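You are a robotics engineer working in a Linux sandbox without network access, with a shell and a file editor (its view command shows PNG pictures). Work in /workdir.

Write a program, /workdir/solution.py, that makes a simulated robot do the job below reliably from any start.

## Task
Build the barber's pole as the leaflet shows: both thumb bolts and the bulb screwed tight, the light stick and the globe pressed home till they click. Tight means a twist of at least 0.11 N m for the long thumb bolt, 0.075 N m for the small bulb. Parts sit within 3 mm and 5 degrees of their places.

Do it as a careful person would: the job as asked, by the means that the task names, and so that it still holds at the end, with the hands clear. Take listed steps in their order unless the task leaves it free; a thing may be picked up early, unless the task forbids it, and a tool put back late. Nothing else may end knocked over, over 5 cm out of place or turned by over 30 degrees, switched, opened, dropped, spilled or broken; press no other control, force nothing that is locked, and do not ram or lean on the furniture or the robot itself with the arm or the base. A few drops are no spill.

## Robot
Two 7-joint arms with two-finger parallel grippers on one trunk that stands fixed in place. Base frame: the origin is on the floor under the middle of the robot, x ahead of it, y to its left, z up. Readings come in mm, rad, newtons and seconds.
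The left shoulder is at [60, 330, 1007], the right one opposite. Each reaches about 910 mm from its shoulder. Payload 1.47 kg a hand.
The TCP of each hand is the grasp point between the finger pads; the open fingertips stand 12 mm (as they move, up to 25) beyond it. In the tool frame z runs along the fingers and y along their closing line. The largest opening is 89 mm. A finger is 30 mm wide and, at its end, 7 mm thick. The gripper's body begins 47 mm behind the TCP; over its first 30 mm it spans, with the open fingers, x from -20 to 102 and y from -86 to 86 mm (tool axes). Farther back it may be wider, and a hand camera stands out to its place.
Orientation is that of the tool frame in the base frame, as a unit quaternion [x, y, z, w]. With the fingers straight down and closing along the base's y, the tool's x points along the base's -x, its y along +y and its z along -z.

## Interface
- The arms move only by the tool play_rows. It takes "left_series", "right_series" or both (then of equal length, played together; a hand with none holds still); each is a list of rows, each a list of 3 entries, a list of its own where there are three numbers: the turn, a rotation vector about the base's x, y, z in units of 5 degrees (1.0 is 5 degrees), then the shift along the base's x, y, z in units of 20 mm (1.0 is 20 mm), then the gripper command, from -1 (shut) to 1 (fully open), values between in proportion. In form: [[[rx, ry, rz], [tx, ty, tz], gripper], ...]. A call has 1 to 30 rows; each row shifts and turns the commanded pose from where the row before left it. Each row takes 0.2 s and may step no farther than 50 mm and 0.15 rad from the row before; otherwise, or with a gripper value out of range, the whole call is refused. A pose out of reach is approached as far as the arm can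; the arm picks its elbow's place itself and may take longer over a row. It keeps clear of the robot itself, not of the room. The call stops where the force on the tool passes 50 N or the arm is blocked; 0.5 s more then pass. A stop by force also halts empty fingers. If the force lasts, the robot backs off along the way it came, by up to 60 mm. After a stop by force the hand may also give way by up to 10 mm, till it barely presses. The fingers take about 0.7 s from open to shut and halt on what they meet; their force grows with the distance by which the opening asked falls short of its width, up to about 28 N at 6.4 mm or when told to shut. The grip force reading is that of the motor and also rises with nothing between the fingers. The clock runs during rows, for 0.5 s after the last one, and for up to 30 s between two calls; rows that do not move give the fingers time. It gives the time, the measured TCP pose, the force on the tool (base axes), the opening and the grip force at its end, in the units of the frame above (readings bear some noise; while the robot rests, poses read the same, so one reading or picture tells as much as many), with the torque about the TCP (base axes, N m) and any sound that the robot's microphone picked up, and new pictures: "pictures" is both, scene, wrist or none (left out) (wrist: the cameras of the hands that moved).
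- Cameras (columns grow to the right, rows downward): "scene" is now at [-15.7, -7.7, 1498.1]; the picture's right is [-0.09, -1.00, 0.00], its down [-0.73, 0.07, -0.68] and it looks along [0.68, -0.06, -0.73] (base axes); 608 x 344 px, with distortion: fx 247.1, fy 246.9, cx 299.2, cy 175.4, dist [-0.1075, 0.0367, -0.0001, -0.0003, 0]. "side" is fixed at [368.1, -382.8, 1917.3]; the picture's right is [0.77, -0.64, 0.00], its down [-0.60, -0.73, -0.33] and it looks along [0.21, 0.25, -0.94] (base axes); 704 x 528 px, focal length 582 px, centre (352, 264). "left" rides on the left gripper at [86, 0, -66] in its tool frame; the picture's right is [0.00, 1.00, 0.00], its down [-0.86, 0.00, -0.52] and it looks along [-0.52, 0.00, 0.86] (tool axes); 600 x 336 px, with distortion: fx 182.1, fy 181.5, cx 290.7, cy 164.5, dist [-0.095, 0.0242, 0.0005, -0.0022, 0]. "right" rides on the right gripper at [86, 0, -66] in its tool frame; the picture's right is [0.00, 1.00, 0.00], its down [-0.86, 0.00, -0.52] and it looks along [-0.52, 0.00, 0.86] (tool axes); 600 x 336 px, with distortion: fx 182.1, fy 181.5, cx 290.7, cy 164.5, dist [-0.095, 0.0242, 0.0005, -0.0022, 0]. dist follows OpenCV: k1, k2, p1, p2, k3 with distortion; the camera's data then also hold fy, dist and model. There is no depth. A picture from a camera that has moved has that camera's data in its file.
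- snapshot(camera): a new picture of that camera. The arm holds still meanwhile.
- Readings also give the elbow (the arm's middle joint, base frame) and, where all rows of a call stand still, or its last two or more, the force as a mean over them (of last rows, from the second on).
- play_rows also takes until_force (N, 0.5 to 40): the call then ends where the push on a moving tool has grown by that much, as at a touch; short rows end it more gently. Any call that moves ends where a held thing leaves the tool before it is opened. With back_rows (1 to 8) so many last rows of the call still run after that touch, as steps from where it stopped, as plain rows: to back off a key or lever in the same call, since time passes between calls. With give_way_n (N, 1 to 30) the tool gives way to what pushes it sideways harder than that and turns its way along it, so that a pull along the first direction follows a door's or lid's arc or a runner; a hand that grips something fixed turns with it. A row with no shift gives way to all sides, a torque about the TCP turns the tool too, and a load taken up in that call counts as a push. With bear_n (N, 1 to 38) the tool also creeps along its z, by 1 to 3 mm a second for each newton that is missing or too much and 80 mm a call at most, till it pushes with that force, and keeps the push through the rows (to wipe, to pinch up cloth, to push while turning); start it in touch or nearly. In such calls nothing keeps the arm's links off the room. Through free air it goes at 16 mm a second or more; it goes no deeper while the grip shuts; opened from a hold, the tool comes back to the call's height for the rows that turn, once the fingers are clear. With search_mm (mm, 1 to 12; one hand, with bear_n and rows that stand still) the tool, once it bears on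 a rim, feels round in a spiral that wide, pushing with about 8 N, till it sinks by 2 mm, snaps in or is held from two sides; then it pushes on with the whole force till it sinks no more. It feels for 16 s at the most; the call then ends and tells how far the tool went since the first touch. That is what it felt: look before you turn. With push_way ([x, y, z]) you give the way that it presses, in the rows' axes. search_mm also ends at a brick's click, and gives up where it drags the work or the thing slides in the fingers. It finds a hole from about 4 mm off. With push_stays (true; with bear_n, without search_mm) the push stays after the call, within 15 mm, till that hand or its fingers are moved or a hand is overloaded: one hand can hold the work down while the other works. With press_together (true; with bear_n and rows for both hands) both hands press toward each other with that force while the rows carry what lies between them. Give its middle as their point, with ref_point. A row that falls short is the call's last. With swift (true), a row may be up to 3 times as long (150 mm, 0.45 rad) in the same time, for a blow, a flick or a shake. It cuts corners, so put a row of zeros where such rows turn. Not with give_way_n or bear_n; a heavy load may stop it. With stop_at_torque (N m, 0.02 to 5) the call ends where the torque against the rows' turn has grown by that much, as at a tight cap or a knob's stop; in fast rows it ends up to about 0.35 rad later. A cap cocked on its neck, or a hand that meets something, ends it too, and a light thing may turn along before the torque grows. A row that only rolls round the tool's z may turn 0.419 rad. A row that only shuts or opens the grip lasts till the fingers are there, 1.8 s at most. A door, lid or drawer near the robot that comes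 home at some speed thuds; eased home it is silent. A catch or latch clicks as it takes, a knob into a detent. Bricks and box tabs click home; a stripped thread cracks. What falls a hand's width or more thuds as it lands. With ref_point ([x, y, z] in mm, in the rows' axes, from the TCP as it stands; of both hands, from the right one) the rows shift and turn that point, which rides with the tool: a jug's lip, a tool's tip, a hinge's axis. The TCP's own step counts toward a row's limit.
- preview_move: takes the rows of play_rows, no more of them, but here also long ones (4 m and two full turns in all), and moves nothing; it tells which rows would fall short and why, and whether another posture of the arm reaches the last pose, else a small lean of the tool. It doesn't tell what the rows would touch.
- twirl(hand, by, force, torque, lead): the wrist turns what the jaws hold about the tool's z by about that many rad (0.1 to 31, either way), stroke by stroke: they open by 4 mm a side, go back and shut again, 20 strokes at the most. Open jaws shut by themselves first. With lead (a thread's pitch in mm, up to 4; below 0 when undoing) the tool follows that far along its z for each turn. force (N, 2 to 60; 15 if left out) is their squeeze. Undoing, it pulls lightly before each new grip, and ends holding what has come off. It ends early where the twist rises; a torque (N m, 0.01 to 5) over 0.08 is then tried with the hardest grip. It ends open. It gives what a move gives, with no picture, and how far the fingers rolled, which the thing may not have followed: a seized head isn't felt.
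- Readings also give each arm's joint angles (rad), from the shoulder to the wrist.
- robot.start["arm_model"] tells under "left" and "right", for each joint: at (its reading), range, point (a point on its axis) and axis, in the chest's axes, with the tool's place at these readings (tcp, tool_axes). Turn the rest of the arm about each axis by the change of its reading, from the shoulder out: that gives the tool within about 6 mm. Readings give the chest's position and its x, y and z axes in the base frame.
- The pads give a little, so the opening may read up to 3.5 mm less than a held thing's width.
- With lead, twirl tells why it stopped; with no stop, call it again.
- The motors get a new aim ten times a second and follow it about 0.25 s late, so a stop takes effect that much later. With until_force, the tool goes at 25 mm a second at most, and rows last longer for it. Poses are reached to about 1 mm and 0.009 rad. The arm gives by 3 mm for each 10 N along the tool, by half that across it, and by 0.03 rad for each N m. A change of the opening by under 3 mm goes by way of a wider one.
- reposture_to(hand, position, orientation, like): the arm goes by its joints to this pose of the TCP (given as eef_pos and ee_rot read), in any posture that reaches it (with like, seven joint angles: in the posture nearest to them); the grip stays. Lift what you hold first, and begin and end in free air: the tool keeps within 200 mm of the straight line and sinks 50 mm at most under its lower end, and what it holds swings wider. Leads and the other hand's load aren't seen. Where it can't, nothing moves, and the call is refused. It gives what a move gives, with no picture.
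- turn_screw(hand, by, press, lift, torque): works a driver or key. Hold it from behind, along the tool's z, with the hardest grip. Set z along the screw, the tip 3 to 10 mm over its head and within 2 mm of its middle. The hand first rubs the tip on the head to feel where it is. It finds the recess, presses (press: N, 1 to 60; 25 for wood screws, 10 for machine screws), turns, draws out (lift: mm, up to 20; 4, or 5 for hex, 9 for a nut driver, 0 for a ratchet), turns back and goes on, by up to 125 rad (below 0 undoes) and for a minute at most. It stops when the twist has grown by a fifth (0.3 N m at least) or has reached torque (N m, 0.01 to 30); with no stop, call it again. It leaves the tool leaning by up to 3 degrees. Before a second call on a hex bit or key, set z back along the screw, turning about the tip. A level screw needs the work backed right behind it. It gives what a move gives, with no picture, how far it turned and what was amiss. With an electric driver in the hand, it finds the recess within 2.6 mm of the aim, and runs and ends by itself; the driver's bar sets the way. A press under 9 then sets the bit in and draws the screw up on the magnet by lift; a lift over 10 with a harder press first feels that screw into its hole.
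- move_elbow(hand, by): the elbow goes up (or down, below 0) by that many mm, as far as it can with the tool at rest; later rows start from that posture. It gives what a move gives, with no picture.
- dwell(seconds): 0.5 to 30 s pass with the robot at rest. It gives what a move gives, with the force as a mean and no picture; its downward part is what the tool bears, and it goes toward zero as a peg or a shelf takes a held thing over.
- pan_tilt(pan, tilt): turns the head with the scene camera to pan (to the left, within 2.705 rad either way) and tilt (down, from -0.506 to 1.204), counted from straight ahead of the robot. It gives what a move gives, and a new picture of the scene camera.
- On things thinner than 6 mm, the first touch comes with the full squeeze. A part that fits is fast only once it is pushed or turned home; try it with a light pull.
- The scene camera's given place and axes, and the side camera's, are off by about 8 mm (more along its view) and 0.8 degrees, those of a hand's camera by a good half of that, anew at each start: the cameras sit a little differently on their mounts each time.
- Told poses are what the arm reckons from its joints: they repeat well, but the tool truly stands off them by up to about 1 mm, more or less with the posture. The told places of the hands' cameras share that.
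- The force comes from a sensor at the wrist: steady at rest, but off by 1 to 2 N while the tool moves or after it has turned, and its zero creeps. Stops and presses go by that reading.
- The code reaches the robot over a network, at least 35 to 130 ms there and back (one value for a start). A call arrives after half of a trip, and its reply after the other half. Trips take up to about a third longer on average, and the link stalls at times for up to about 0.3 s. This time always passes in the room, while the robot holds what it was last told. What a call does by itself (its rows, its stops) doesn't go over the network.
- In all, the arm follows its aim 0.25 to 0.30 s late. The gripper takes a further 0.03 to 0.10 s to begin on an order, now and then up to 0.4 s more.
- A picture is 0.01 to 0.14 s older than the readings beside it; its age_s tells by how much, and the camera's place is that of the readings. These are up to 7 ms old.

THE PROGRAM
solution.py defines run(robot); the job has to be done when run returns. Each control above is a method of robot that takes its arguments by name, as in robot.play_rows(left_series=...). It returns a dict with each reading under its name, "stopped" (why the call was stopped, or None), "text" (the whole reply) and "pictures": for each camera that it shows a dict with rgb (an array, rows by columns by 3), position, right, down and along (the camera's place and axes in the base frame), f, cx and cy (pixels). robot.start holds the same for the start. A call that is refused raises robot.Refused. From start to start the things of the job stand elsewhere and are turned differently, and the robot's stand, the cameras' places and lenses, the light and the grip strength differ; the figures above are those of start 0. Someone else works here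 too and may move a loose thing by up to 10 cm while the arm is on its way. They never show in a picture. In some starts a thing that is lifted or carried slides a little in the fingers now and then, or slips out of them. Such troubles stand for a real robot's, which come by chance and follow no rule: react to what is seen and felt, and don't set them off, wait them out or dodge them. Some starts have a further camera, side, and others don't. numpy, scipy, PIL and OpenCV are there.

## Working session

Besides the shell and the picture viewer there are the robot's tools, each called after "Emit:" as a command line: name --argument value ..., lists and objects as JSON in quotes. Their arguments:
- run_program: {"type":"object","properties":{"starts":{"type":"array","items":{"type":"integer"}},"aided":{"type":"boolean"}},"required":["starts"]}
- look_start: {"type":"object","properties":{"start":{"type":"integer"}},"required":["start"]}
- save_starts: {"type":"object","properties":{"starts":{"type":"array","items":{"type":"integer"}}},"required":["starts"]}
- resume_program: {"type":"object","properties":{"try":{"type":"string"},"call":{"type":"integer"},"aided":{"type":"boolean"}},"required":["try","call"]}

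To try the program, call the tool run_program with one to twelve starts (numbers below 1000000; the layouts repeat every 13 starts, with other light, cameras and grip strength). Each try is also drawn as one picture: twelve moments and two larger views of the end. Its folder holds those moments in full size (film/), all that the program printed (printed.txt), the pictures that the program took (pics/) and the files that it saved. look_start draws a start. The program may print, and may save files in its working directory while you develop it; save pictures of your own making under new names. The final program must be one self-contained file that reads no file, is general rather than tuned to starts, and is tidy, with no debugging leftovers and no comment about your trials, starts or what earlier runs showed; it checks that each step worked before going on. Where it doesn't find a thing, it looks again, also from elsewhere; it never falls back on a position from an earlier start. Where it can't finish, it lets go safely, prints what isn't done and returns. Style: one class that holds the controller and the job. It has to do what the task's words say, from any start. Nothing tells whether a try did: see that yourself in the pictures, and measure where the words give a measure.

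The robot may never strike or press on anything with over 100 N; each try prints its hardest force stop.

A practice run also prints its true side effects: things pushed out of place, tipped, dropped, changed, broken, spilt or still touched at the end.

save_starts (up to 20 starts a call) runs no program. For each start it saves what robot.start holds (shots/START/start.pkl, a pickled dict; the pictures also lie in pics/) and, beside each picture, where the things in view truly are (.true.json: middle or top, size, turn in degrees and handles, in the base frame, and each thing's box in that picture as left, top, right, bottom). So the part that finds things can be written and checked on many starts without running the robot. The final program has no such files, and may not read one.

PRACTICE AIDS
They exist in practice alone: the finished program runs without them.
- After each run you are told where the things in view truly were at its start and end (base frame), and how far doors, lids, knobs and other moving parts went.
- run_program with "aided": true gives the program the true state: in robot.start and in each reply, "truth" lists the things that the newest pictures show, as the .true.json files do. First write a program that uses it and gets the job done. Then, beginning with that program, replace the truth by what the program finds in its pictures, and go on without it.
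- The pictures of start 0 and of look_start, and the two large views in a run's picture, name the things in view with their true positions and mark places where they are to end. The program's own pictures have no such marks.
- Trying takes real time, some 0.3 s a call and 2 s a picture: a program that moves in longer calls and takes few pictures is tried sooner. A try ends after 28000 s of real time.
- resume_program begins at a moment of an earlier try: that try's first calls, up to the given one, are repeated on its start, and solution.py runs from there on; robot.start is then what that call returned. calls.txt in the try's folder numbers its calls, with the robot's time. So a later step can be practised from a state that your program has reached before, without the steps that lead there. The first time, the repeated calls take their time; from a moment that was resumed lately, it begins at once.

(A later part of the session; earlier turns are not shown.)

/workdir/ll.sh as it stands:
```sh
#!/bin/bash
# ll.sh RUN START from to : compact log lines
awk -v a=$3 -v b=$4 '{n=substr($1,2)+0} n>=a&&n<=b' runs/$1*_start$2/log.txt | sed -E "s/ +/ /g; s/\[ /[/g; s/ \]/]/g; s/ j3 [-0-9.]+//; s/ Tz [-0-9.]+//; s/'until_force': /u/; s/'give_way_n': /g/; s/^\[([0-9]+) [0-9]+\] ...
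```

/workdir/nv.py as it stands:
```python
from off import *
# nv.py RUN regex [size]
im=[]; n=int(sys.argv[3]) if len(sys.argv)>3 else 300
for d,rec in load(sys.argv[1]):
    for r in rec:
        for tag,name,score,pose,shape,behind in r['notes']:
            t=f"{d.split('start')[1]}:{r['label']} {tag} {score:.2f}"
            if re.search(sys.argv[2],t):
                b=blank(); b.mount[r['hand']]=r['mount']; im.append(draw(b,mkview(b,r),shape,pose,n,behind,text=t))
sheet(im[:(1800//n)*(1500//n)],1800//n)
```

Emit:
run_program --starts '[82,57,69,52,53,54,55,59]' --aided true

```text
start 82: the program ran to its end; ended at 518 s after 293 calls; force stops 0; side effects: none; picture: runs/027_start82/film.png
truly, at the start (base frame, mm): drive ring middle [781.0, -158.0, 750.0], turned -112.0 degrees; striped drum middle [822.0, -266.0, 799.0], turned 97.0 degrees; top bush middle [732.0, -223.0, 748.0], turned 77.0 degrees; clear tube middle [636.0, -227.0, 815.0], turned -133.0 degrees; brass collar middle [728.0, -48.0, 749.0], turned -68.0 degrees; hollow pillar middle [285.0, -576.0, 820.0], turned -131.0 degrees; hollow pillar middle [251.0, -615.0, 820.0], turned -131.0 degrees; pole crown middle [727.0, -370.0, 759.0], turned -12.0 degrees; name plate middle [289.0, -469.0, 766.0], turned -131.0 degrees; light stick middle [202.0, -573.0, 813.0], turned -131.0 degrees; long thumb bolt middle [352.0, -497.0, 835.0], turned -131.0 degrees; long thumb bolt middle [318.0, -536.0, 835.0], turned -131.0 degrees; small bulb middle [402.0, -719.0, 761.0], turned -117.0 degrees; white globe middle [499.0, -309.0, 772.0], turned -90.0 degrees; pole parts stand middle [277.0, -534.0, 774.0], turned -131.0 degrees
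truly, at the end (base frame, mm): drive ring middle [538.0, -452.0, 793.0], turned -108.0 degrees; striped drum middle [822.0, -266.0, 799.0], turned 97.0 degrees; top bush middle [732.0, -223.0, 748.0], turned 77.0 degrees; clear tube middle [636.0, -227.0, 815.0], turned -133.0 degrees; brass collar middle [728.0, -48.0, 749.0], turned -68.0 degrees; hollow pillar middle [285.0, -576.0, 820.0], turned -132.0 degrees; hollow pillar middle [251.0, -615.0, 820.0], turned -131.0 degrees; pole crown middle [727.0, -370.0, 759.0], turned -12.0 degrees; name plate middle [288.0, -467.0, 766.0], turned -131.0 degrees; light stick middle [245.0, -554.0, 775.0], turned -51.0 degrees; long thumb bolt middle [352.0, -497.0, 835.0], turned -131.0 degrees; long thumb bolt middle [318.0, -536.0, 835.0], turned -131.0 degrees; small bulb middle [402.0, -719.0, 761.0], turned -117.0 degrees; white globe middle [499.0, -309.0, 772.0], turned -90.0 degrees; pole base middle [537.0, -452.0, 769.0], turned -135.0 degrees
the ring is not where it was
the stick does not go into its place
Stopped: there is no way to take the stick. Not done: fit the stick, fit the drum, fit the bush, fit the tube, fit the collar, fit the pillar 1, fit the pillar 2, fit the crown, fit the bolt 1, fit the bolt 2, fit the bulb, fit the globe, fit the plate, tighten the bolt 1, tighten the bolt 2, tighten the bulb
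end {'ring': 15, 'stick': 50}

start 57: the program ran to its end; ended at 1361 s after 825 calls; force stops 0; side effects: none; picture: runs/027_start57/film.png
truly, at the start (base frame, mm): drive ring middle [649.0, -129.0, 750.0], turned -35.0 degrees; striped drum middle [538.0, 166.0, 799.0], turned -66.0 degrees; top bush middle [554.0, 321.0, 748.0], turned -30.0 degrees; clear tube middle [807.0, 436.0, 815.0], turned 110.0 degrees; brass collar middle [632.0, 332.0, 749.0], turned 94.0 degrees; hollow pillar middle [739.0, -300.0, 820.0], turned -80.0 degrees; hollow pillar middle [749.0, -351.0, 820.0], turned -80.0 degrees; pole crown middle [670.0, 188.0, 759.0], turned 147.0 degrees; name plate middle [660.0, -229.0, 766.0], turned -80.0 degrees; light stick middle [686.0, -363.0, 813.0], turned -80.0 degrees; long thumb bolt middle [721.0, -198.0, 835.0], turned -80.0 degrees; long thumb bolt middle [730.0, -249.0, 835.0], turned -80.0 degrees; small bulb middle [559.0, -34.0, 761.0], turned -8.0 degrees; white globe middle [862.0, -90.0, 772.0], turned 129.0 degrees; pomade tin middle [132.0, -500.0, 1119.0], turned 180.0 degrees; pomade tin lid middle [132.0, -500.0, 1127.0], turned 180.0 degrees
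truly, at the end (base frame, mm): drive ring middle [701.0, 10.0, 793.0], turned -36.0 degrees; striped drum middle [701.0, 10.0, 847.0], turned -77.0 degrees; top bush middle [700.0, 10.0, 908.0], turned -61.0 degrees; clear tube middle [701.0, 9.0, 851.0], turned 77.0 degrees; brass collar middle [702.0, 9.0, 785.0], turned 65.0 degrees; hollow pillar middle [699.0, -36.0, 855.0], turned -40.0 degrees; hollow pillar middle [702.0, 55.0, 855.0], turned -80.0 degrees; pole crown middle [700.0, 9.0, 939.0], turned 89.0 degrees; name plate middle [659.0, 15.0, 790.0], turned -91.0 degrees; light stick middle [700.0, 9.0, 847.0], turned -51.0 degrees; long thumb bolt middle [700.0, -36.0, 865.0], turned -64.0 degrees; long thumb bolt middle [701.0, 54.0, 865.0], turned -15.0 degrees; small bulb middle [700.0, 9.0, 966.0], turned -9.0 degrees; white globe middle [700.0, 9.0, 976.0], turned 139.0 degrees; pop screen middle [660.0, 546.0, 824.0], turned -90.0 degrees; pole parts stand middle [716.0, -268.0, 774.0], turned -69.0 degrees
the bolt 1 slipped from the fingers
end {'bolt 1': 13, 'plate': 62}

start 69: the program ran to its end; ended at 1148 s after 639 calls; force stops 0; side effects: none; picture: runs/027_start69/film.png
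truly, at the start (base frame, mm): drive ring middle [781.0, -158.0, 750.0], turned -112.0 degrees; striped drum middle [822.0, -266.0, 799.0], turned 97.0 degrees; top bush middle [732.0, -223.0, 748.0], turned 77.0 degrees; clear tube middle [636.0, -227.0, 815.0], turned -133.0 degrees; brass collar middle [728.0, -48.0, 749.0], turned -68.0 degrees; hollow pillar middle [285.0, -576.0, 820.0], turned -131.0 degrees; hollow pillar middle [251.0, -615.0, 820.0], turned -131.0 degrees; pole crown middle [727.0, -370.0, 759.0], turned -12.0 degrees; name plate middle [289.0, -469.0, 766.0], turned -131.0 degrees; light stick middle [202.0, -573.0, 813.0], turned -131.0 degrees; long thumb bolt middle [352.0, -497.0, 835.0], turned -131.0 degrees; long thumb bolt middle [318.0, -536.0, 835.0], turned -131.0 degrees; small bulb middle [402.0, -719.0, 761.0], turned -117.0 degrees; white globe middle [499.0, -309.0, 772.0], turned -90.0 degrees; pole parts stand middle [277.0, -534.0, 774.0], turned -131.0 degrees
truly, at the end (base frame, mm): drive ring middle [537.0, -452.0, 793.0], turned -90.0 degrees; striped drum middle [536.0, -452.0, 847.0], turned 77.0 degrees; top bush middle [537.0, -452.0, 908.0], turned 117.0 degrees; clear tube middle [537.0, -452.0, 851.0], turned -154.0 degrees; brass collar middle [537.0, -452.0, 785.0], turned -131.0 degrees; hollow pillar middle [505.0, -483.0, 855.0], turned -96.0 degrees; hollow pillar middle [569.0, -421.0, 855.0], turned 154.0 degrees; pole crown middle [537.0, -452.0, 939.0], turned 44.0 degrees; name plate middle [506.0, -420.0, 793.0], turned -136.0 degrees; light stick middle [537.0, -452.0, 847.0], turned -15.0 degrees; long thumb bolt middle [505.0, -484.0, 865.0], turned -153.0 degrees; long thumb bolt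 middle [569.0, -421.0, 865.0], turned -122.0 degrees; small bulb middle [537.0, -452.0, 966.0], turned -88.0 degrees; white globe middle [537.0, -452.0, 976.0], turned -101.0 degrees; pole base middle [537.0, -452.0, 769.0], turned -136.0 degrees
the ring is not where it was
end {'ring': 14, 'stick': 17, 'drum': 14, 'plate': 16}

start 52: the program ran to its end; ended at 1160 s after 652 calls; force stops 0; side effects: none; picture: runs/027_start52/film.png
truly, at the start (base frame, mm): drive ring middle [808.0, 61.0, 750.0], turned -63.0 degrees; striped drum middle [782.0, 293.0, 799.0], turned 36.0 degrees; top bush middle [585.0, 223.0, 748.0], turned 89.0 degrees; clear tube middle [571.0, 105.0, 815.0], turned 90.0 degrees; brass collar middle [579.0, 309.0, 749.0], turned 114.0 degrees; hollow pillar middle [714.0, -345.0, 820.0], turned -77.0 degrees; hollow pillar middle [726.0, -395.0, 820.0], turned -77.0 degrees; pole crown middle [573.0, -36.0, 759.0], turned -82.0 degrees; name plate middle [631.0, -278.0, 766.0], turned -77.0 degrees; light stick middle [664.0, -410.0, 813.0], turned -77.0 degrees; long thumb bolt middle [691.0, -243.0, 835.0], turned -77.0 degrees; long thumb bolt middle [703.0, -294.0, 835.0], turned -77.0 degrees; small bulb middle [588.0, -164.0, 761.0], turned -116.0 degrees; white globe middle [743.0, -527.0, 772.0], turned 67.0 degrees; pole parts stand middle [676.0, -327.0, 774.0], turned -77.0 degrees; pole base middle [700.0, -90.0, 769.0], turned -90.0 degrees
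truly, at the end (base frame, mm): drive ring middle [699.0, -90.0, 793.0], turned -96.0 degrees; striped drum middle [699.0, -90.0, 847.0], turned 6.0 degrees; top bush middle [699.0, -90.0, 908.0], turned 47.0 degrees; clear tube middle [699.0, -90.0, 851.0], turned 80.0 degrees; brass collar middle [699.0, -90.0, 785.0], turned 85.0 degrees; hollow pillar middle [699.0, -135.0, 855.0], turned 70.0 degrees; hollow pillar middle [700.0, -45.0, 855.0], turned -80.0 degrees; pole crown middle [699.0, -90.0, 939.0], turned -91.0 degrees; name plate middle [654.0, -90.0, 793.0], turned -90.0 degrees; light stick middle [700.0, -91.0, 847.0], turned -51.0 degrees; long thumb bolt middle [699.0, -136.0, 865.0], turned -65.0 degrees; long thumb bolt middle [700.0, -46.0, 865.0], turned -95.0 degrees; small bulb middle [699.0, -90.0, 966.0], turned -116.0 degrees; white globe middle [699.0, -90.0, 976.0], turned 126.0 degrees; pop screen middle [660.0, 446.0, 824.0], turned -90.0 degrees; square post middle [690.0, 504.0, 819.0], turned -90.0 degrees
the bush is not where it was
end {'pillar 1': 14}

start 53: the program ran to its end; ended at 1036 s after 652 calls; force stops 0; side effects: none; picture: runs/027_start53/film.png
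truly, at the start (base frame, mm): drive ring middle [660.0, 352.0, 750.0], turned 75.0 degrees; striped drum middle [915.0, 311.0, 799.0], turned -173.0 degrees; top bush middle [579.0, 66.0, 748.0], turned 120.0 degrees; clear tube middle [740.0, 280.0, 815.0], turned 66.0 degrees; brass collar middle [557.0, 202.0, 749.0], turned 122.0 degrees; hollow pillar middle [721.0, -392.0, 820.0], turned -106.0 degrees; hollow pillar middle [706.0, -442.0, 820.0], turned -106.0 degrees; pole crown middle [693.0, 168.0, 759.0], turned 161.0 degrees; name plate middle [681.0, -293.0, 766.0], turned -106.0 degrees; light stick middle [645.0, -424.0, 813.0], turned -106.0 degrees; long thumb bolt middle [750.0, -293.0, 835.0], turned -106.0 degrees; long thumb bolt middle [735.0, -342.0, 835.0], turned -106.0 degrees; small bulb middle [620.0, -183.0, 761.0], turned -99.0 degrees; white globe middle [750.0, -179.0, 772.0], turned -9.0 degrees; pole base middle [700.0, -40.0, 769.0], turned -90.0 degrees; pop screen middle [660.0, 496.0, 824.0], turned -90.0 degrees
truly, at the end (base frame, mm): drive ring middle [700.0, -40.0, 793.0], turned 27.0 degrees; striped drum middle [700.0, -39.0, 847.0], turned 157.0 degrees; top bush middle [700.0, -40.0, 908.0], turned 122.0 degrees; clear tube middle [700.0, -40.0, 851.0], turned 37.0 degrees; brass collar middle [699.0, -39.0, 785.0], turned 102.0 degrees; hollow pillar middle [707.0, -399.0, 786.0], turned -67.0 degrees; hollow pillar middle [700.0, 4.0, 855.0], turned -100.0 degrees; pole crown middle [693.0, 168.0, 759.0], turned 161.0 degrees; name plate middle [682.0, -293.0, 766.0], turned -106.0 degrees; light stick middle [700.0, -40.0, 847.0], turned -80.0 degrees; long thumb bolt middle [750.0, -293.0, 835.0], turned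 -106.0 degrees; long thumb bolt middle [735.0, -342.0, 836.0], turned -54.0 degrees; small bulb middle [620.0, -183.0, 761.0], turned -99.0 degrees; white globe middle [748.0, -181.0, 772.0], turned -9.0 degrees; pop screen middle [660.0, 496.0, 824.0], turned -90.0 degrees; pole parts stand middle [696.0, -358.0, 774.0], turned -106.0 degrees
the pillar 2 does not go into its place
the way is not free
the way is not free
Stopped: there is no way to take the pillar 2. Not done: fit the pillar 2, fit the crown, fit the bolt 1, fit the bolt 2, fit the bulb, fit the globe, fit the plate, tighten the bolt 1, tighten the bolt 2, tighten the bulb
end {'pillar 2': 78}

start 54: the program ran to its end; ended at 1185 s after 661 calls; force stops 0; side effects: none; picture: runs/027_start54/film.png
truly, at the start (base frame, mm): drive ring middle [608.0, 335.0, 750.0], turned 22.0 degrees; striped drum middle [700.0, 300.0, 799.0], turned -157.0 degrees; top bush middle [547.0, 141.0, 748.0], turned 40.0 degrees; clear tube middle [698.0, 407.0, 815.0], turned 150.0 degrees; brass collar middle [542.0, 233.0, 749.0], turned -74.0 degrees; hollow pillar middle [714.0, -310.0, 820.0], turned -96.0 degrees; hollow pillar middle [709.0, -362.0, 820.0], turned -96.0 degrees; pole crown middle [706.0, 158.0, 759.0], turned -157.0 degrees; name plate middle [657.0, -220.0, 766.0], turned -96.0 degrees; light stick middle [646.0, -356.0, 813.0], turned -96.0 degrees; long thumb bolt middle [724.0, -207.0, 835.0], turned -96.0 degrees; long thumb bolt middle [719.0, -259.0, 835.0], turned -96.0 degrees; small bulb middle [847.0, -191.0, 761.0], turned -31.0 degrees; white globe middle [561.0, -149.0, 772.0], turned 134.0 degrees; pole parts stand middle [684.0, -281.0,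 774.0], turned -96.0 degrees; pole base middle [700.0, 10.0, 769.0], turned -90.0 degrees
truly, at the end (base frame, mm): drive ring middle [700.0, 10.0, 793.0], turned 2.0 degrees; striped drum middle [700.0, 10.0, 847.0], turned 172.0 degrees; top bush middle [700.0, 10.0, 908.0], turned 30.0 degrees; clear tube middle [700.0, 10.0, 851.0], turned 110.0 degrees; brass collar middle [700.0, 10.0, 785.0], turned -74.0 degrees; hollow pillar middle [699.0, -35.0, 855.0], turned -41.0 degrees; hollow pillar middle [701.0, 55.0, 855.0], turned -91.0 degrees; pole crown middle [700.0, 10.0, 939.0], turned -91.0 degrees; name plate middle [655.0, 11.0, 793.0], turned -91.0 degrees; light stick middle [700.0, 10.0, 847.0], turned -61.0 degrees; long thumb bolt middle [699.0, -35.0, 865.0], turned -93.0 degrees; long thumb bolt middle [700.0, 55.0, 865.0], turned -90.0 degrees; small bulb middle [700.0, 10.0, 966.0], turned -11.0 degrees; white globe middle [700.0, 10.0, 976.0], turned 154.0 degrees; pop screen middle [660.0, 546.0, 824.0], turned -90.0 degrees; pole parts stand middle [684.0, -281.0, 774.0], turned -96.0 degrees
the plate is not between the fingers
the plate is not between the fingers
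the plate is not between the fingers
end {'pillar 1': 14, 'plate': 18}

start 55: the program ran to its end; ended at 1070 s after 586 calls; force stops 0; side effects: none; picture: runs/027_start55/film.png
truly, at the start (base frame, mm): drive ring middle [573.0, 279.0, 750.0], turned -13.0 degrees; striped drum middle [569.0, -5.0, 799.0], turned 164.0 degrees; top bush middle [749.0, 462.0, 748.0], turned -93.0 degrees; clear tube middle [592.0, 167.0, 815.0], turned 81.0 degrees; brass collar middle [675.0, 323.0, 749.0], turned -176.0 degrees; hollow pillar middle [734.0, -291.0, 820.0], turned -90.0 degrees; hollow pillar middle [734.0, -343.0, 820.0], turned -90.0 degrees; pole crown middle [712.0, 172.0, 759.0], turned -25.0 degrees; name plate middle [668.0, -207.0, 766.0], turned -90.0 degrees; light stick middle [670.0, -343.0, 813.0], turned -90.0 degrees; long thumb bolt middle [734.0, -187.0, 835.0], turned -90.0 degrees; long thumb bolt middle [734.0, -239.0, 835.0], turned -90.0 degrees; small bulb middle [867.0, -238.0, 761.0], turned -153.0 degrees; white globe middle [567.0, -163.0, 772.0], turned 97.0 degrees; pole base middle [700.0, 10.0, 769.0], turned -90.0 degrees; pomade tin middle [132.0, -500.0, 1119.0], turned 180.0 degrees
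truly, at the end (base frame, mm): drive ring middle [701.0, 10.0, 793.0], turned -24.0 degrees; striped drum middle [701.0, 10.0, 847.0], turned 163.0 degrees; top bush middle [700.0, 10.0, 908.0], turned -171.0 degrees; clear tube middle [700.0, 10.0, 851.0], turned 71.0 degrees; brass collar middle [700.0, 9.0, 785.0], turned 156.0 degrees; hollow pillar middle [699.0, -35.0, 855.0], turned -40.0 degrees; hollow pillar middle [701.0, 54.0, 855.0], turned -91.0 degrees; pole crown middle [700.0, 9.0, 939.0], turned -91.0 degrees; name plate middle [655.0, 10.0, 793.0], turned -91.0 degrees; light stick middle [700.0, 10.0, 847.0], turned -60.0 degrees; long thumb bolt middle [699.0, -35.0, 865.0], turned -110.0 degrees; long thumb bolt middle [701.0, 55.0, 865.0], turned -90.0 degrees; small bulb middle [700.0, 9.0, 966.0], turned -134.0 degrees; white globe middle [700.0, 9.0, 976.0], turned 116.0 degrees; pop screen middle [660.0, 546.0, 824.0], turned -90.0 degrees; pole parts stand middle [701.0, -266.0, 774.0], turned -90.0 degrees
end {}

start 59: the program ran to its end; ended at 1057 s after 603 calls; force stops 0; side effects: none; picture: runs/027_start59/film.png
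truly, at the start (base frame, mm): drive ring middle [712.0, 343.0, 750.0], turned -139.0 degrees; striped drum middle [550.0, 287.0, 799.0], turned 178.0 degrees; top bush middle [850.0, 250.0, 748.0], turned 152.0 degrees; clear tube middle [590.0, 110.0, 815.0], turned 81.0 degrees; brass collar middle [643.0, 264.0, 749.0], turned 6.0 degrees; hollow pillar middle [713.0, -331.0, 820.0], turned -87.0 degrees; hollow pillar middle [716.0, -383.0, 820.0], turned -87.0 degrees; pole crown middle [750.0, 111.0, 759.0], turned 21.0 degrees; name plate middle [643.0, -250.0, 766.0], turned -87.0 degrees; light stick middle [652.0, -386.0, 813.0], turned -87.0 degrees; long thumb bolt middle [708.0, -227.0, 835.0], turned -87.0 degrees; long thumb bolt middle [710.0, -279.0, 835.0], turned -87.0 degrees; small bulb middle [556.0, -191.0, 761.0], turned 93.0 degrees; white globe middle [873.0, -316.0, 772.0], turned 46.0 degrees; green battery middle [608.0, 618.0, 774.0], turned -90.0 degrees; microphone capsule middle [608.0, 556.0, 766.0], turned -90.0 degrees
truly, at the end (base frame, mm): drive ring middle [699.0, -39.0, 793.0], turned -157.0 degrees; striped drum middle [699.0, -39.0, 847.0], turned 148.0 degrees; top bush middle [700.0, -40.0, 908.0], turned 135.0 degrees; clear tube middle [700.0, -39.0, 851.0], turned 73.0 degrees; brass collar middle [699.0, -40.0, 785.0], turned -16.0 degrees; hollow pillar middle [700.0, -85.0, 855.0], turned -48.0 degrees; hollow pillar middle [700.0, 6.0, 855.0], turned -79.0 degrees; pole crown middle [700.0, -40.0, 939.0], turned 90.0 degrees; name plate middle [654.0, -40.0, 793.0], turned -90.0 degrees; light stick middle [700.0, -40.0, 847.0], turned -60.0 degrees; long thumb bolt middle [700.0, -85.0, 865.0], turned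 -109.0 degrees; long thumb bolt middle [700.0, 5.0, 865.0], turned -88.0 degrees; small bulb middle [700.0, -40.0, 966.0], turned 93.0 degrees; white globe middle [700.0, -40.0, 976.0], turned 75.0 degrees; pop screen middle [660.0, 496.0, 824.0], turned -90.0 degrees; pole parts stand middle [679.0, -306.0, 774.0], turned -87.0 degrees
end {'plate': 16}
```

```bash
cd /workdir; grep -v '   \. ' runs/027_start82/log.txt | cut -c1-170 | sed -n '18,80p'
```

```text
[71 143] sight ring  0.09 [ 773.3 -157.   740. ] tilt [0. 0.] yaw -45.2 T[ 77.7 -20.    0. ] y-24 t0
[84 156] examine ring  0.03 [ 775.  -156.5  740. ] tilt [0. 0.] yaw -45.2 T[ 76.  -20.5   0. ] y-24 t0
[84 156]     mid [ 775.  -156.5  750. ] az 0 tilt 0.0
[103 174] scan rack 0.47 [ 275.9 -532.2  741. ] [0. 0. 1.] yaw -41  2nd 0.04 32.9s
[103 174] scan ring 0.65 [ 849.9 -176.2  741. ] [0. 0. 1.] yaw -2 T[ 1.1 -0.8 -1. ] y-24 t0 2nd 0.13 19.2s
[115 216] examine ring  0.77 [ 850.1 -176.2  741. ] tilt [0. 0.] yaw -2.0 T[ 0.9 -0.8 -1. ] y-24 t0
[115 216]     mid [ 850.1 -176.2  751. ] az 0 tilt 0.0
[115 216] PLAN ring right lean 35 take -22 put 30 1.7s None
[120 229] sight ring  0.76 [ 849.9 -175.5  741. ] tilt [0. 0.] yaw -2.0 T[ 1.1 -1.5 -1. ] y-24 t0
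[124 234] sight ring  0.70 [ 850.  -175.5  741. ] tilt [0. 0.] yaw -2.0 T[ 1.  -1.5 -1. ] y-24 t0
[126 236] hold ring  0.00 [ 850.5 -174.5  741.1] tilt [-0.1 -0.2] yaw -2.0 T[ 1.5 -1.5 -1.1] y-25 t0
[130 249] hold ring  0.60 [ 480.8 -435.5  819.6] tilt [-0.2  0.2] yaw 4.3 T[ 1.2 -0.5 -0.6] y-18 t0
[130 249] pole base  0.67 [ 536.2 -451.9  741. ] tilt [0. 0.] yaw -45.2 T[ 0.8 -1.1 -1. ] y-45 t0
[130 249] mouth base  0.00 [ 536.  -451.9  741. ] tilt [0. 0.] yaw -45.2 T[ 1.  -1.1 -1. ] y-45 t0
[151 278] pole base  0.62 [ 536.4 -451.1  741. ] tilt [0. 0.] yaw -45.2 T[ 1.6 -0.9 -1. ] y-45 t0
[151 278] seat ring dz 0.7 0.74 [ 536.  -451.8  784.7] tilt [ 0.1 -0.2] yaw -45.1 T[ 2.  -1.2 -1.7] y-18 t0
[151 278] PLAN stick right lean 15 take 19 put 30 1.6s None
[156 289] sight stick  0.66 [ 200.1 -572.8  749. ] tilt [0. 0.] yaw -41.2 T[ 1.9 -0.2  0. ] y-41 t0
[160 294] sight stick  0.49 [ 200.4 -572.8  749. ] tilt [0. 0.] yaw -41.2 T[ 1.6 -0.2  0. ] y-41 t0
[162 295] hold stick  0.00 [ 198.8 -572.   748. ] tilt [ 0.  -0.1] yaw -41.2 T[ 3.2 -1.   1. ] y-41 t0
[166 307] hold stick  0.19 [ 483.7 -436.2  817. ] tilt [-0.1 -0.3] yaw -75.4 T[ -7.7   0.2 -13. ] y-72 t1
[166 307] pole base  0.63 [ 535.9 -451.8  741. ] tilt [0. 0.] yaw -45.1 T[ 2.1 -0.2 -1. ] y-45 t0
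[166 307] mouth base  0.00 [ 535.6 -452.5  741. ] tilt [0. 0.] yaw -45.1 T[ 2.4  0.5 -1. ] y-45 t0
[216 368] hold stick  0.29 [ 480.9 -437.9  821.7] tilt [ 0.2 -0.2] yaw -75.2 T[-18.9   3.9   1.3] y-72 t18
[216 368] pole base  0.64 [ 536.3 -452.4  741. ] tilt [0. 0.] yaw -45.1 T[ 1.7  0.4 -1. ] y-45 t0
[216 368] mouth base  0.00 [ 536.4 -452.1  741. ] tilt [0. 0.] yaw -45.0 T[ 1.6  0.1 -1. ] y-45 t0
[229 395] hold stick  0.26 [ 484.7 -438.1  824.4] tilt [ 0.1 -0. ] yaw -75.1 C[461.0, -433.0, 893.0] y-160 t25
[229 395] pole base  0.62 [ 535.8 -452.   741. ] tilt [0. 0.] yaw -45.0 T[ 1.2 -0.  -1. ] y-45 t0
[229 395] mouth base  0.00 [ 536.1 -452.   741. ] tilt [0. 0.] yaw -45.0 T[ 0.9  0.  -1. ] y-45 t0
[246 441]   MOVED light stick [ 174. -583.  805.] [ 245. -554.  775.] tilt 108 tcp [ 197.8 -574.6  873.4]
[260 455] examine stick  0.04 [ 195.8 -572.   737.5] tilt [-0.3  0.2] yaw -41.0 C[245.0, -554.0, 775.0] y-51 t108
[260 455]     mid [ 195.5 -571.9  801.5] az 149 tilt 0.3
[279 470] scan rack 0.19 [ 275.9 -534.2  741. ] [0. 0. 1.] yaw -40  2nd 0.08 29.4s
[279 470] scan stick 0.28 [ 182.9 -576.7  748. ] [0.9 0.5 0. ] yaw 27 C[245.0, -554.0, 775.0] y-51 t108 2nd 0.28 39.9s
[291 511] examine stick  0.47 [ 184.9 -574.1  748. ] tilt [52.1 23.9] yaw 24.7 C[245.0, -554.0, 775.0] y-51 t108
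[291 511]     mid [ 243.1 -547.4  748. ] az 25 tilt 90.0
[293 518] shelf (153, 33)
```

```bash
cd /workdir && grep -v '   \. ' runs/027_start53/log.txt | cut -c1-170 | awk '/PLAN pillar 2/{f=1} f' | head -50
```

```text
[306 553] PLAN pillar 2 right lean 15 take 24 put 90 2.9s None
[311 564] sight pillar 2  0.44 [ 721.7 -391.8  749. ] tilt [0. 0.] yaw -16.1 T[-0.7 -0.2  0. ] y-16 t0
[315 570] sight pillar 2  0.56 [ 722.5 -392.   749. ] tilt [0. 0.] yaw -16.1 T[-1.5  0.   0. ] y-16 t0
[317 572] hold pillar 2  0.00 [ 722.2 -392.8  748.3] tilt [-0.1  0.2] yaw -16.1 T[-1.2 -0.2  0.7] y-16 t0
[321 583] hold pillar 2  0.37 [ 702.8 -141.   816.3] tilt [0.2 0.5] yaw 50.0 T[-1.8  2.   2.7] y50 t1
[321 583] pole base  0.46 [701.5 -39.  739.9] tilt [0. 0.] yaw 0.2 T[-1.5 -1.   0.1] y0 t0
[321 583] mouth base  0.00 [701.9 -38.9 739.9] tilt [0. 0.] yaw 0.5 T[-1.9 -1.1  0.1] y0 t0
[375 640] walls pillar 2  0.02 [703.  -83.6 808.6] tilt [-0.1 -0. ] yaw 50.1 T[-2.   1.6  2.4] y49 t0
[378 644] hold pillar 2  0.44 [ 702.8 -133.5  823. ] tilt [-0.1 -0. ] yaw 50.1 T[-1.8 -1.5 -0. ] y49 t0
[378 644] pole base  0.45 [701.6 -38.5 739.9] tilt [0. 0.] yaw 0.5 T[-1.6 -1.5  0.1] y0 t0
[378 644] mouth base  0.00 [701.4 -38.4 739.9] tilt [0. 0.] yaw 0.5 T[-1.4 -1.6  0.1] y0 t0
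[432 700] walls pillar 2  0.07 [703.2 -83.3 811.6] tilt [-0.   0.1] yaw 50.1 T[-2.2 -1.7 -0.6] y49 t0
[435 704] hold pillar 2  0.43 [ 701.8 -136.8  820.9] tilt [-0.   0.1] yaw 50.1 T[-1.8 -1.2 -0.9] y49 t0
[435 704] pole base  0.47 [701.9 -38.7 739.9] tilt [0. 0.] yaw 0.5 T[-1.9 -1.3  0.1] y0 t0
[435 704] mouth base  0.00 [701.5 -39.4 739.9] tilt [0. 0.] yaw 0.4 T[-1.5 -0.6  0.1] y0 t0
[510 783] walls pillar 2  1.00 [703.  -81.2 808.9] tilt [-0.3 -0.3] yaw 49.9 T[-3.  -1.8 -1.9] y49 t1
[514 796]   MOVED name plate [ 681. -293.  766.] [ 697. -298.  791.] tilt 33 tcp [ 719.9 -392.6  979.7]
[516 802]   MOVED name plate [ 697. -298.  791.] [ 682. -293.  766.] tilt 0 tcp [ 720.2 -393.4  891.3]
[531 821] examine pillar 2  0.15 [ 721.5 -392.   751.6] tilt [-0.7  0.2] yaw -16.4 C[707.0, -399.0, 786.0] y-67 t90
[531 821]     mid [ 720.7 -391.7  822.6] az 166 tilt 0.7
[564 851] scan rack 0.38 [ 696.5 -357.8  739.9] [0. 0. 1.] yaw -17  2nd 0.07 8.6s
[564 851] scan pillar 2 0.30 [ 995.5 -164.3  746.9] [-0.4  0.9  0. ] yaw 115 T[-295.5  168.3   37.1] y-10 t0 2nd 0.26 7.3s
[564 851] examine pillar 2  0.00 [ 995.5 -164.3  746.9] tilt [-24.2  51.9] yaw 115.0 T[-295.5  168.3   37.1] y-10 t0
[564 851]     mid [965.5 -99.9 746.9] az 115 tilt 90.0
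[576 879] examine pillar 2  0.25 [767.6 -25.4 746.9] tilt [50.9 26.3] yaw 27.3 T[-67.6  29.4  37.1] y-10 t0
[576 879]     mid [830.7   7.2 746.9] az 27 tilt 90.0
[580 885] examine pillar 2  0.32 [786.4   3.8 746.9] tilt [53.  21.7] yaw 22.3 T[-86.4   0.2  37.1] y-10 t0
[580 885]     mid [852.1  30.8 746.9] az 22 tilt 90.0
[585 894] examine pillar 2  0.51 [ 816.7 -117.4  786.6] tilt [47.5 27.1] yaw -149.2 T[-116.7  121.4   -2.6] y-10 t0
[585 894]     mid [875.6 -83.8 765.6] az 30 tilt 107.2
[585 894] PLAN pillar 2 right lean 50 take 29 put 0 1.5s None
[595 921] examine pillar 2  0.46 [938.1 -46.5 744.6] tilt [-47.2 -27.7] yaw -148.5 T[-238.1   50.5   39.4] y-10 t0
[595 921]     mid [879.6 -80.8 765.6] az -150 tilt 72.8
[595 921] PLAN pillar 2 right lean 50 take 30 put 0 1.5s None
[600 940] examine pillar 2  0.00 [938.1 -46.5 744.6] tilt [-47.2 -27.7] yaw -148.5 T[-238.1   50.5   39.4] y-10 t0
[600 940]     mid [879.6 -80.8 765.6] az -150 tilt 72.8
[634 978] scan rack 0.38 [ 696.5 -357.8  739.9] [0. 0. 1.] yaw -17  2nd 0.03 9.7s
[634 978] scan pillar 2 0.31 [1000.  -164.3  746.9] [-0.4  0.9  0. ] yaw 113 T[-300.   168.3   37.1] y-10 t0 2nd 0.31 7.3s
[634 978] examine pillar 2  0.00 [1000.  -164.3  746.9] tilt [-22.4  52.7] yaw 113.0 T[-300.   168.3   37.1] y-10 t0
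[634 978]     mid [972.3 -98.9 746.9] az 113 tilt 90.0
[638 1000] examine pillar 2  0.31 [805.1 -14.7 721.8] tilt [46.9 32.8] yaw 34.7 T[-105.1   18.7   62.2] y-10 t0
[638 1000]     mid [863.3  25.9 724.5] az 35 tilt 87.8
[650 1013] examine pillar 2  0.31 [767.  -13.3 746.9] tilt [53.2 21.4] yaw 21.9 T[-67.   17.3  37.1] y-10 t0
[650 1013]     mid [832.9  13.1 746.9] az 22 tilt 90.0
[650 1013] examine pillar 2  0.00 [810.  -99.8 746.9] tilt [54.5 17.7] yaw 18.0 T[-110.   103.8   37.1] y-10 t0
[650 1013]     mid [877.6 -77.8 746.9] az 18 tilt 90.0
[652 1036] shelf (193, 516)
```

```bash
cd /workdir && bash ll.sh 027 82 160 176 170; echo; bash ll.sh 027 53 317 345 170
```

```text
160 sight stick 0.49 [200.4 -572.8 749] tilt [0 0] yaw -41.2 T[1.6 -0.2 0] t0
161 r [198.1 -574.1 873.5] F [0 0 0.2] gap 14.0 27.9 
162 hold stick 0.00 [198.8 -572 748] tilt [0 -0.1] yaw -41.2 T[3.2 -1 1] t0
163 r [390.3 -437 928.4] F [-0.1 0 -0.2] gap 13.6 27.9 foot [-112.1 -91.8 62.9] T[-9.1 -1.3 -21.9] t2 
164 r [483.3 -437.1 951.2] F [0 0 -0.3] gap 13.6 27.9 foot [-46.3 -26.5 85.7] T[-8.8 0.3 -21.7] t2 
165 r {u10} [483.6 -437.6 950.5] F [0.1 0 -0.1] gap 13.6 27.7 foot [-45.7 -25.4 85] T[-10 -0.1 -22] t1 
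166 hold stick 0.19 [483.7 -436.2 817] tilt [-0.1 -0.3] yaw -75.4 T[-7.7 0.2 -13] t1
166 pole base 0.63 [535.9 -451.8 741] tilt [0 0] yaw -45.1 T[2.1 -0.2 -1] t0
166 mouth base 0.00 [535.6 -452.5 741] tilt [0 0] yaw -45.1 T[2.4 0.5 -1] t0
167 r {u5} [535.4 -452.4 957] F [-0.1 0 -0.2] gap 13.6 28.1 foot [1 -0.2 83.5] T[-8.5 0.8 -13.5] t2 
168 r {u3} [535.2 -452.6 950.2] F [0.3 -0.3 -0.2] gap 13.6 27.5 foot [0.8 -0.6 76.7] T[-8.1 1 -13.7] t2 
169 r {u3} [535.6 -452.6 949.4] F [-0.3 0.1 -0.1] gap 13.6 28.5 foot [1.1 -0.3 75.9] T[-8.5 1 -13.9] t2 STOP
170 r [535.2 -452.6 951.5] F [-0.2 -0.1 0.3] gap 13.6 27.8 foot [0.8 -0.6 78] T[-8.1 1 -14] t2 
171 r [536.3 -453.1 951.5] F [0 0 -0.2] gap 13.6 28.4 foot [1.9 -0.1 78] T[-8.2 0.5 -14] t2 
172 r {u3} [536.7 -453.3 949.5] F [-0.2 0.1 0.1] gap 13.6 27.7 foot [2.3 -0 76] T[-8.6 0.7 -14] t2 STOP
173 r [536.4 -453 951.2] F [0.1 0.1 -0.3] gap 13.6 27.7 foot [1.9 -0 77.7] T[-8.3 0.4 -13.7] t2 
174 r [534.7 -452.2 952.3] F [0.2 0.2 -0.3] gap 13.6 27.8 foot [0.2 -0.6 78.8] T[-8.6 0.6 -13.8] t2 
175 r {u3} [534.7 -452.2 949.4] F [-0.2 0.1 0.2] gap 13.6 28.0 foot [0.2 -0.3 75.9] T[-9.8 1.3 -13.9] t2 STOP
176 r [534.8 -451.9 951.2] F [0.1 -0.2 0.1] gap 13.6 28.0 foot [0 -0.4 77.7] T[-9.7 1.3 -13.7] t2 

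317 hold pillar 2 0.00 [722.2 -392.8 748.3] tilt [-0.1 0.2] yaw -16.1 T[-1.2 -0.2 0.7] t0
318 r [626.8 -196.6 942] F [0.6 -0.2 -0.7] gap 13.6 27.6 foot [-74.9 -154 60.7] T[-1.1 -1.8 -0.6] t0 
319 r [701.8 -138.9 962.2] F [0.9 0 -0.8] gap 13.6 28.2 foot [-0.1 -96.1 80.9] T[-0.6 -1.9 0.2] t0 
320 r {u10} [702.1 -138.8 960.6] F [0.3 0.1 -0.6] gap 13.6 27.6 foot [-0.1 -97.2 79.3] T[-0.6 -1.8 -0.2] t1 
321 hold pillar 2 0.37 [702.8 -141 816.3] tilt [0.2 0.5] yaw 50.0 T[-1.8 2 2.7] t1
321 pole base 0.46 [701.5 -39 739.9] tilt [0 0] yaw 0.2 T[-1.5 -1 0.1] t0
321 mouth base 0.00 [701.9 -38.9 739.9] tilt [0 0] yaw 0.5 T[-1.9 -1.1 0.1] t0
322 r {u5} [701.4 -84.2 961.6] F [0.4 0 -0.4] gap 13.6 27.6 foot [0.6 -46 78] T[-1.6 2 2.1] t0 
323 r {u3} [701.3 -83.9 956.5] F [0.1 0.1 -0.4] gap 13.6 28.1 foot [0.5 -45.7 72.9] T[-1.5 1.7 2.2] t0 
324 r {u3} [701.3 -83.3 952.8] F [0.3 0.2 0.8] gap 13.6 27.4 foot [0.5 -44.7 69.2] T[-1.5 1.7 1.9] t0 STOP
325 r [700.8 -83.5 954.7] F [0.1 0.1 -0.7] gap 13.6 28.0 foot [-0 -45.3 71.1] T[-2 1.3 2] t0 
326 r [701.1 -82.1 955.2] F [0 0 -0.5] gap 13.6 27.7 foot [0.3 -43.9 71.6] T[-1.3 1.9 2.5] t0 
327 r {u3} [701.2 -81.9 952.8] F [0.1 0 0] gap 13.6 27.8 foot [0.6 -43.5 69.2] T[-1.6 1.5 1.8] t0 STOP
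328 r [701 -81.9 954.8] F [-0.1 0 -0.7] gap 13.6 27.5 foot [0.4 -43.5 71.2] T[-1.4 1.5 1.8] t0 
329 r [701.9 -84.5 955] F [0 -0.1 -0.5] gap 13.6 28.0 foot [1.3 -46.2 71.4] T[-1.3 1.1 2.6] t0 
330 r {u3} [701.8 -84.1 952.7] F [-0.2 0.1 0.4] gap 13.6 27.8 foot [1.4 -46 69.1] T[-1.4 1.9 1.9] t0 STOP
331 r [702 -84.8 955.4] F [0 0.3 -0.1] gap 13.6 27.5 foot [1.4 -46.5 71.8] T[-1.4 1.4 2.2] t0 
332 r [700 -82.9 954.9] F [0.2 0 -0.4] gap 13.6 27.7 foot [-0.6 -44.5 71.3] T[-1.4 1.5 2.7] t0 
333 r {u3} [700.2 -82.6 952.7] F [0 -0.1 0.4] gap 13.6 28.1 foot [-0.4 -44.2 69.1] T[-1.6 1.2 1.9] t0 STOP
334 r [699.9 -82.5 954.7] F [-0.1 0 -0.3] gap 13.6 28.0 foot [-0.7 -44.1 71.1] T[-1.3 1.1 2.9] t0 
335 r [702.1 -83.8 955.4] F [0 -0.2 -0.3] gap 13.6 28.0 foot [1.5 -45.5 71.8] T[-1.5 1.4 2.2] t0 
336 r {u3} [702.4 -83.8 952.4] F [0.5 0.3 0.5] gap 13.6 27.7 foot [2.2 -45.5 68.8] T[-2.2 1.4 2.2] t0 STOP
337 r [702.3 -83.6 954.2] F [0.1 0.2 -0.5] gap 13.6 28.1 foot [1.7 -45.3 70.6] T[-1.7 1.2 2.4] t0 
338 r [700.3 -84.6 954.8] F [0.2 0.1 -0.6] gap 13.6 28.0 foot [-0.3 -46.2 71.2] T[-1.7 1.2 1.8] t0 
339 r {u3} [700.5 -84.3 953] F [-0.1 -0.3 0.7] gap 13.6 27.6 foot [-0.1 -45.9 69.4] T[-0.9 1.9 1.6] t0 STOP
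340 r [700.4 -84.2 955] F [-0.1 0 -0.3] gap 13.6 28.3 foot [-0.2 -45.8 71.4] T[-1.8 1.8 2.6] t0 
341 r [702.5 -83 955.7] F [0 0 0] gap 13.6 27.6 foot [1.9 -44.7 72.1] T[-1.9 1.6 1.9] t0 
342 r {u3} [702.3 -82.8 952.3] F [0.2 -0.1 0.6] gap 13.6 27.5 foot [1.7 -44.5 68.7] T[-1.7 1.4 2.3] t0 STOP
343 r [702.2 -82.9 954.6] F [0.1 0.2 -0.4] gap 13.6 27.2 foot [1.6 -44.6 71] T[-1.6 1.5 2] t0 
344 r [701 -81.5 954.6] F [0.1 0.3 -0.5] gap 13.6 27.9 foot [0.4 -43.1 71] T[-1.4 1.1 2] t0 
345 r {u3} [701.5 -80.2 952.1] F [0.1 -0.1 0.8] gap 13.6 28.0 foot [0.9 -41.8 68.5] T[-1.9 1.8 2.5] t0 STOP
```

```bash
cd /workdir && python nv.py 027 '(82:.* stick (hold|mouth))|(53:.* pillar 2 (hold|mouth))' 360
```

```text
(no output)
```

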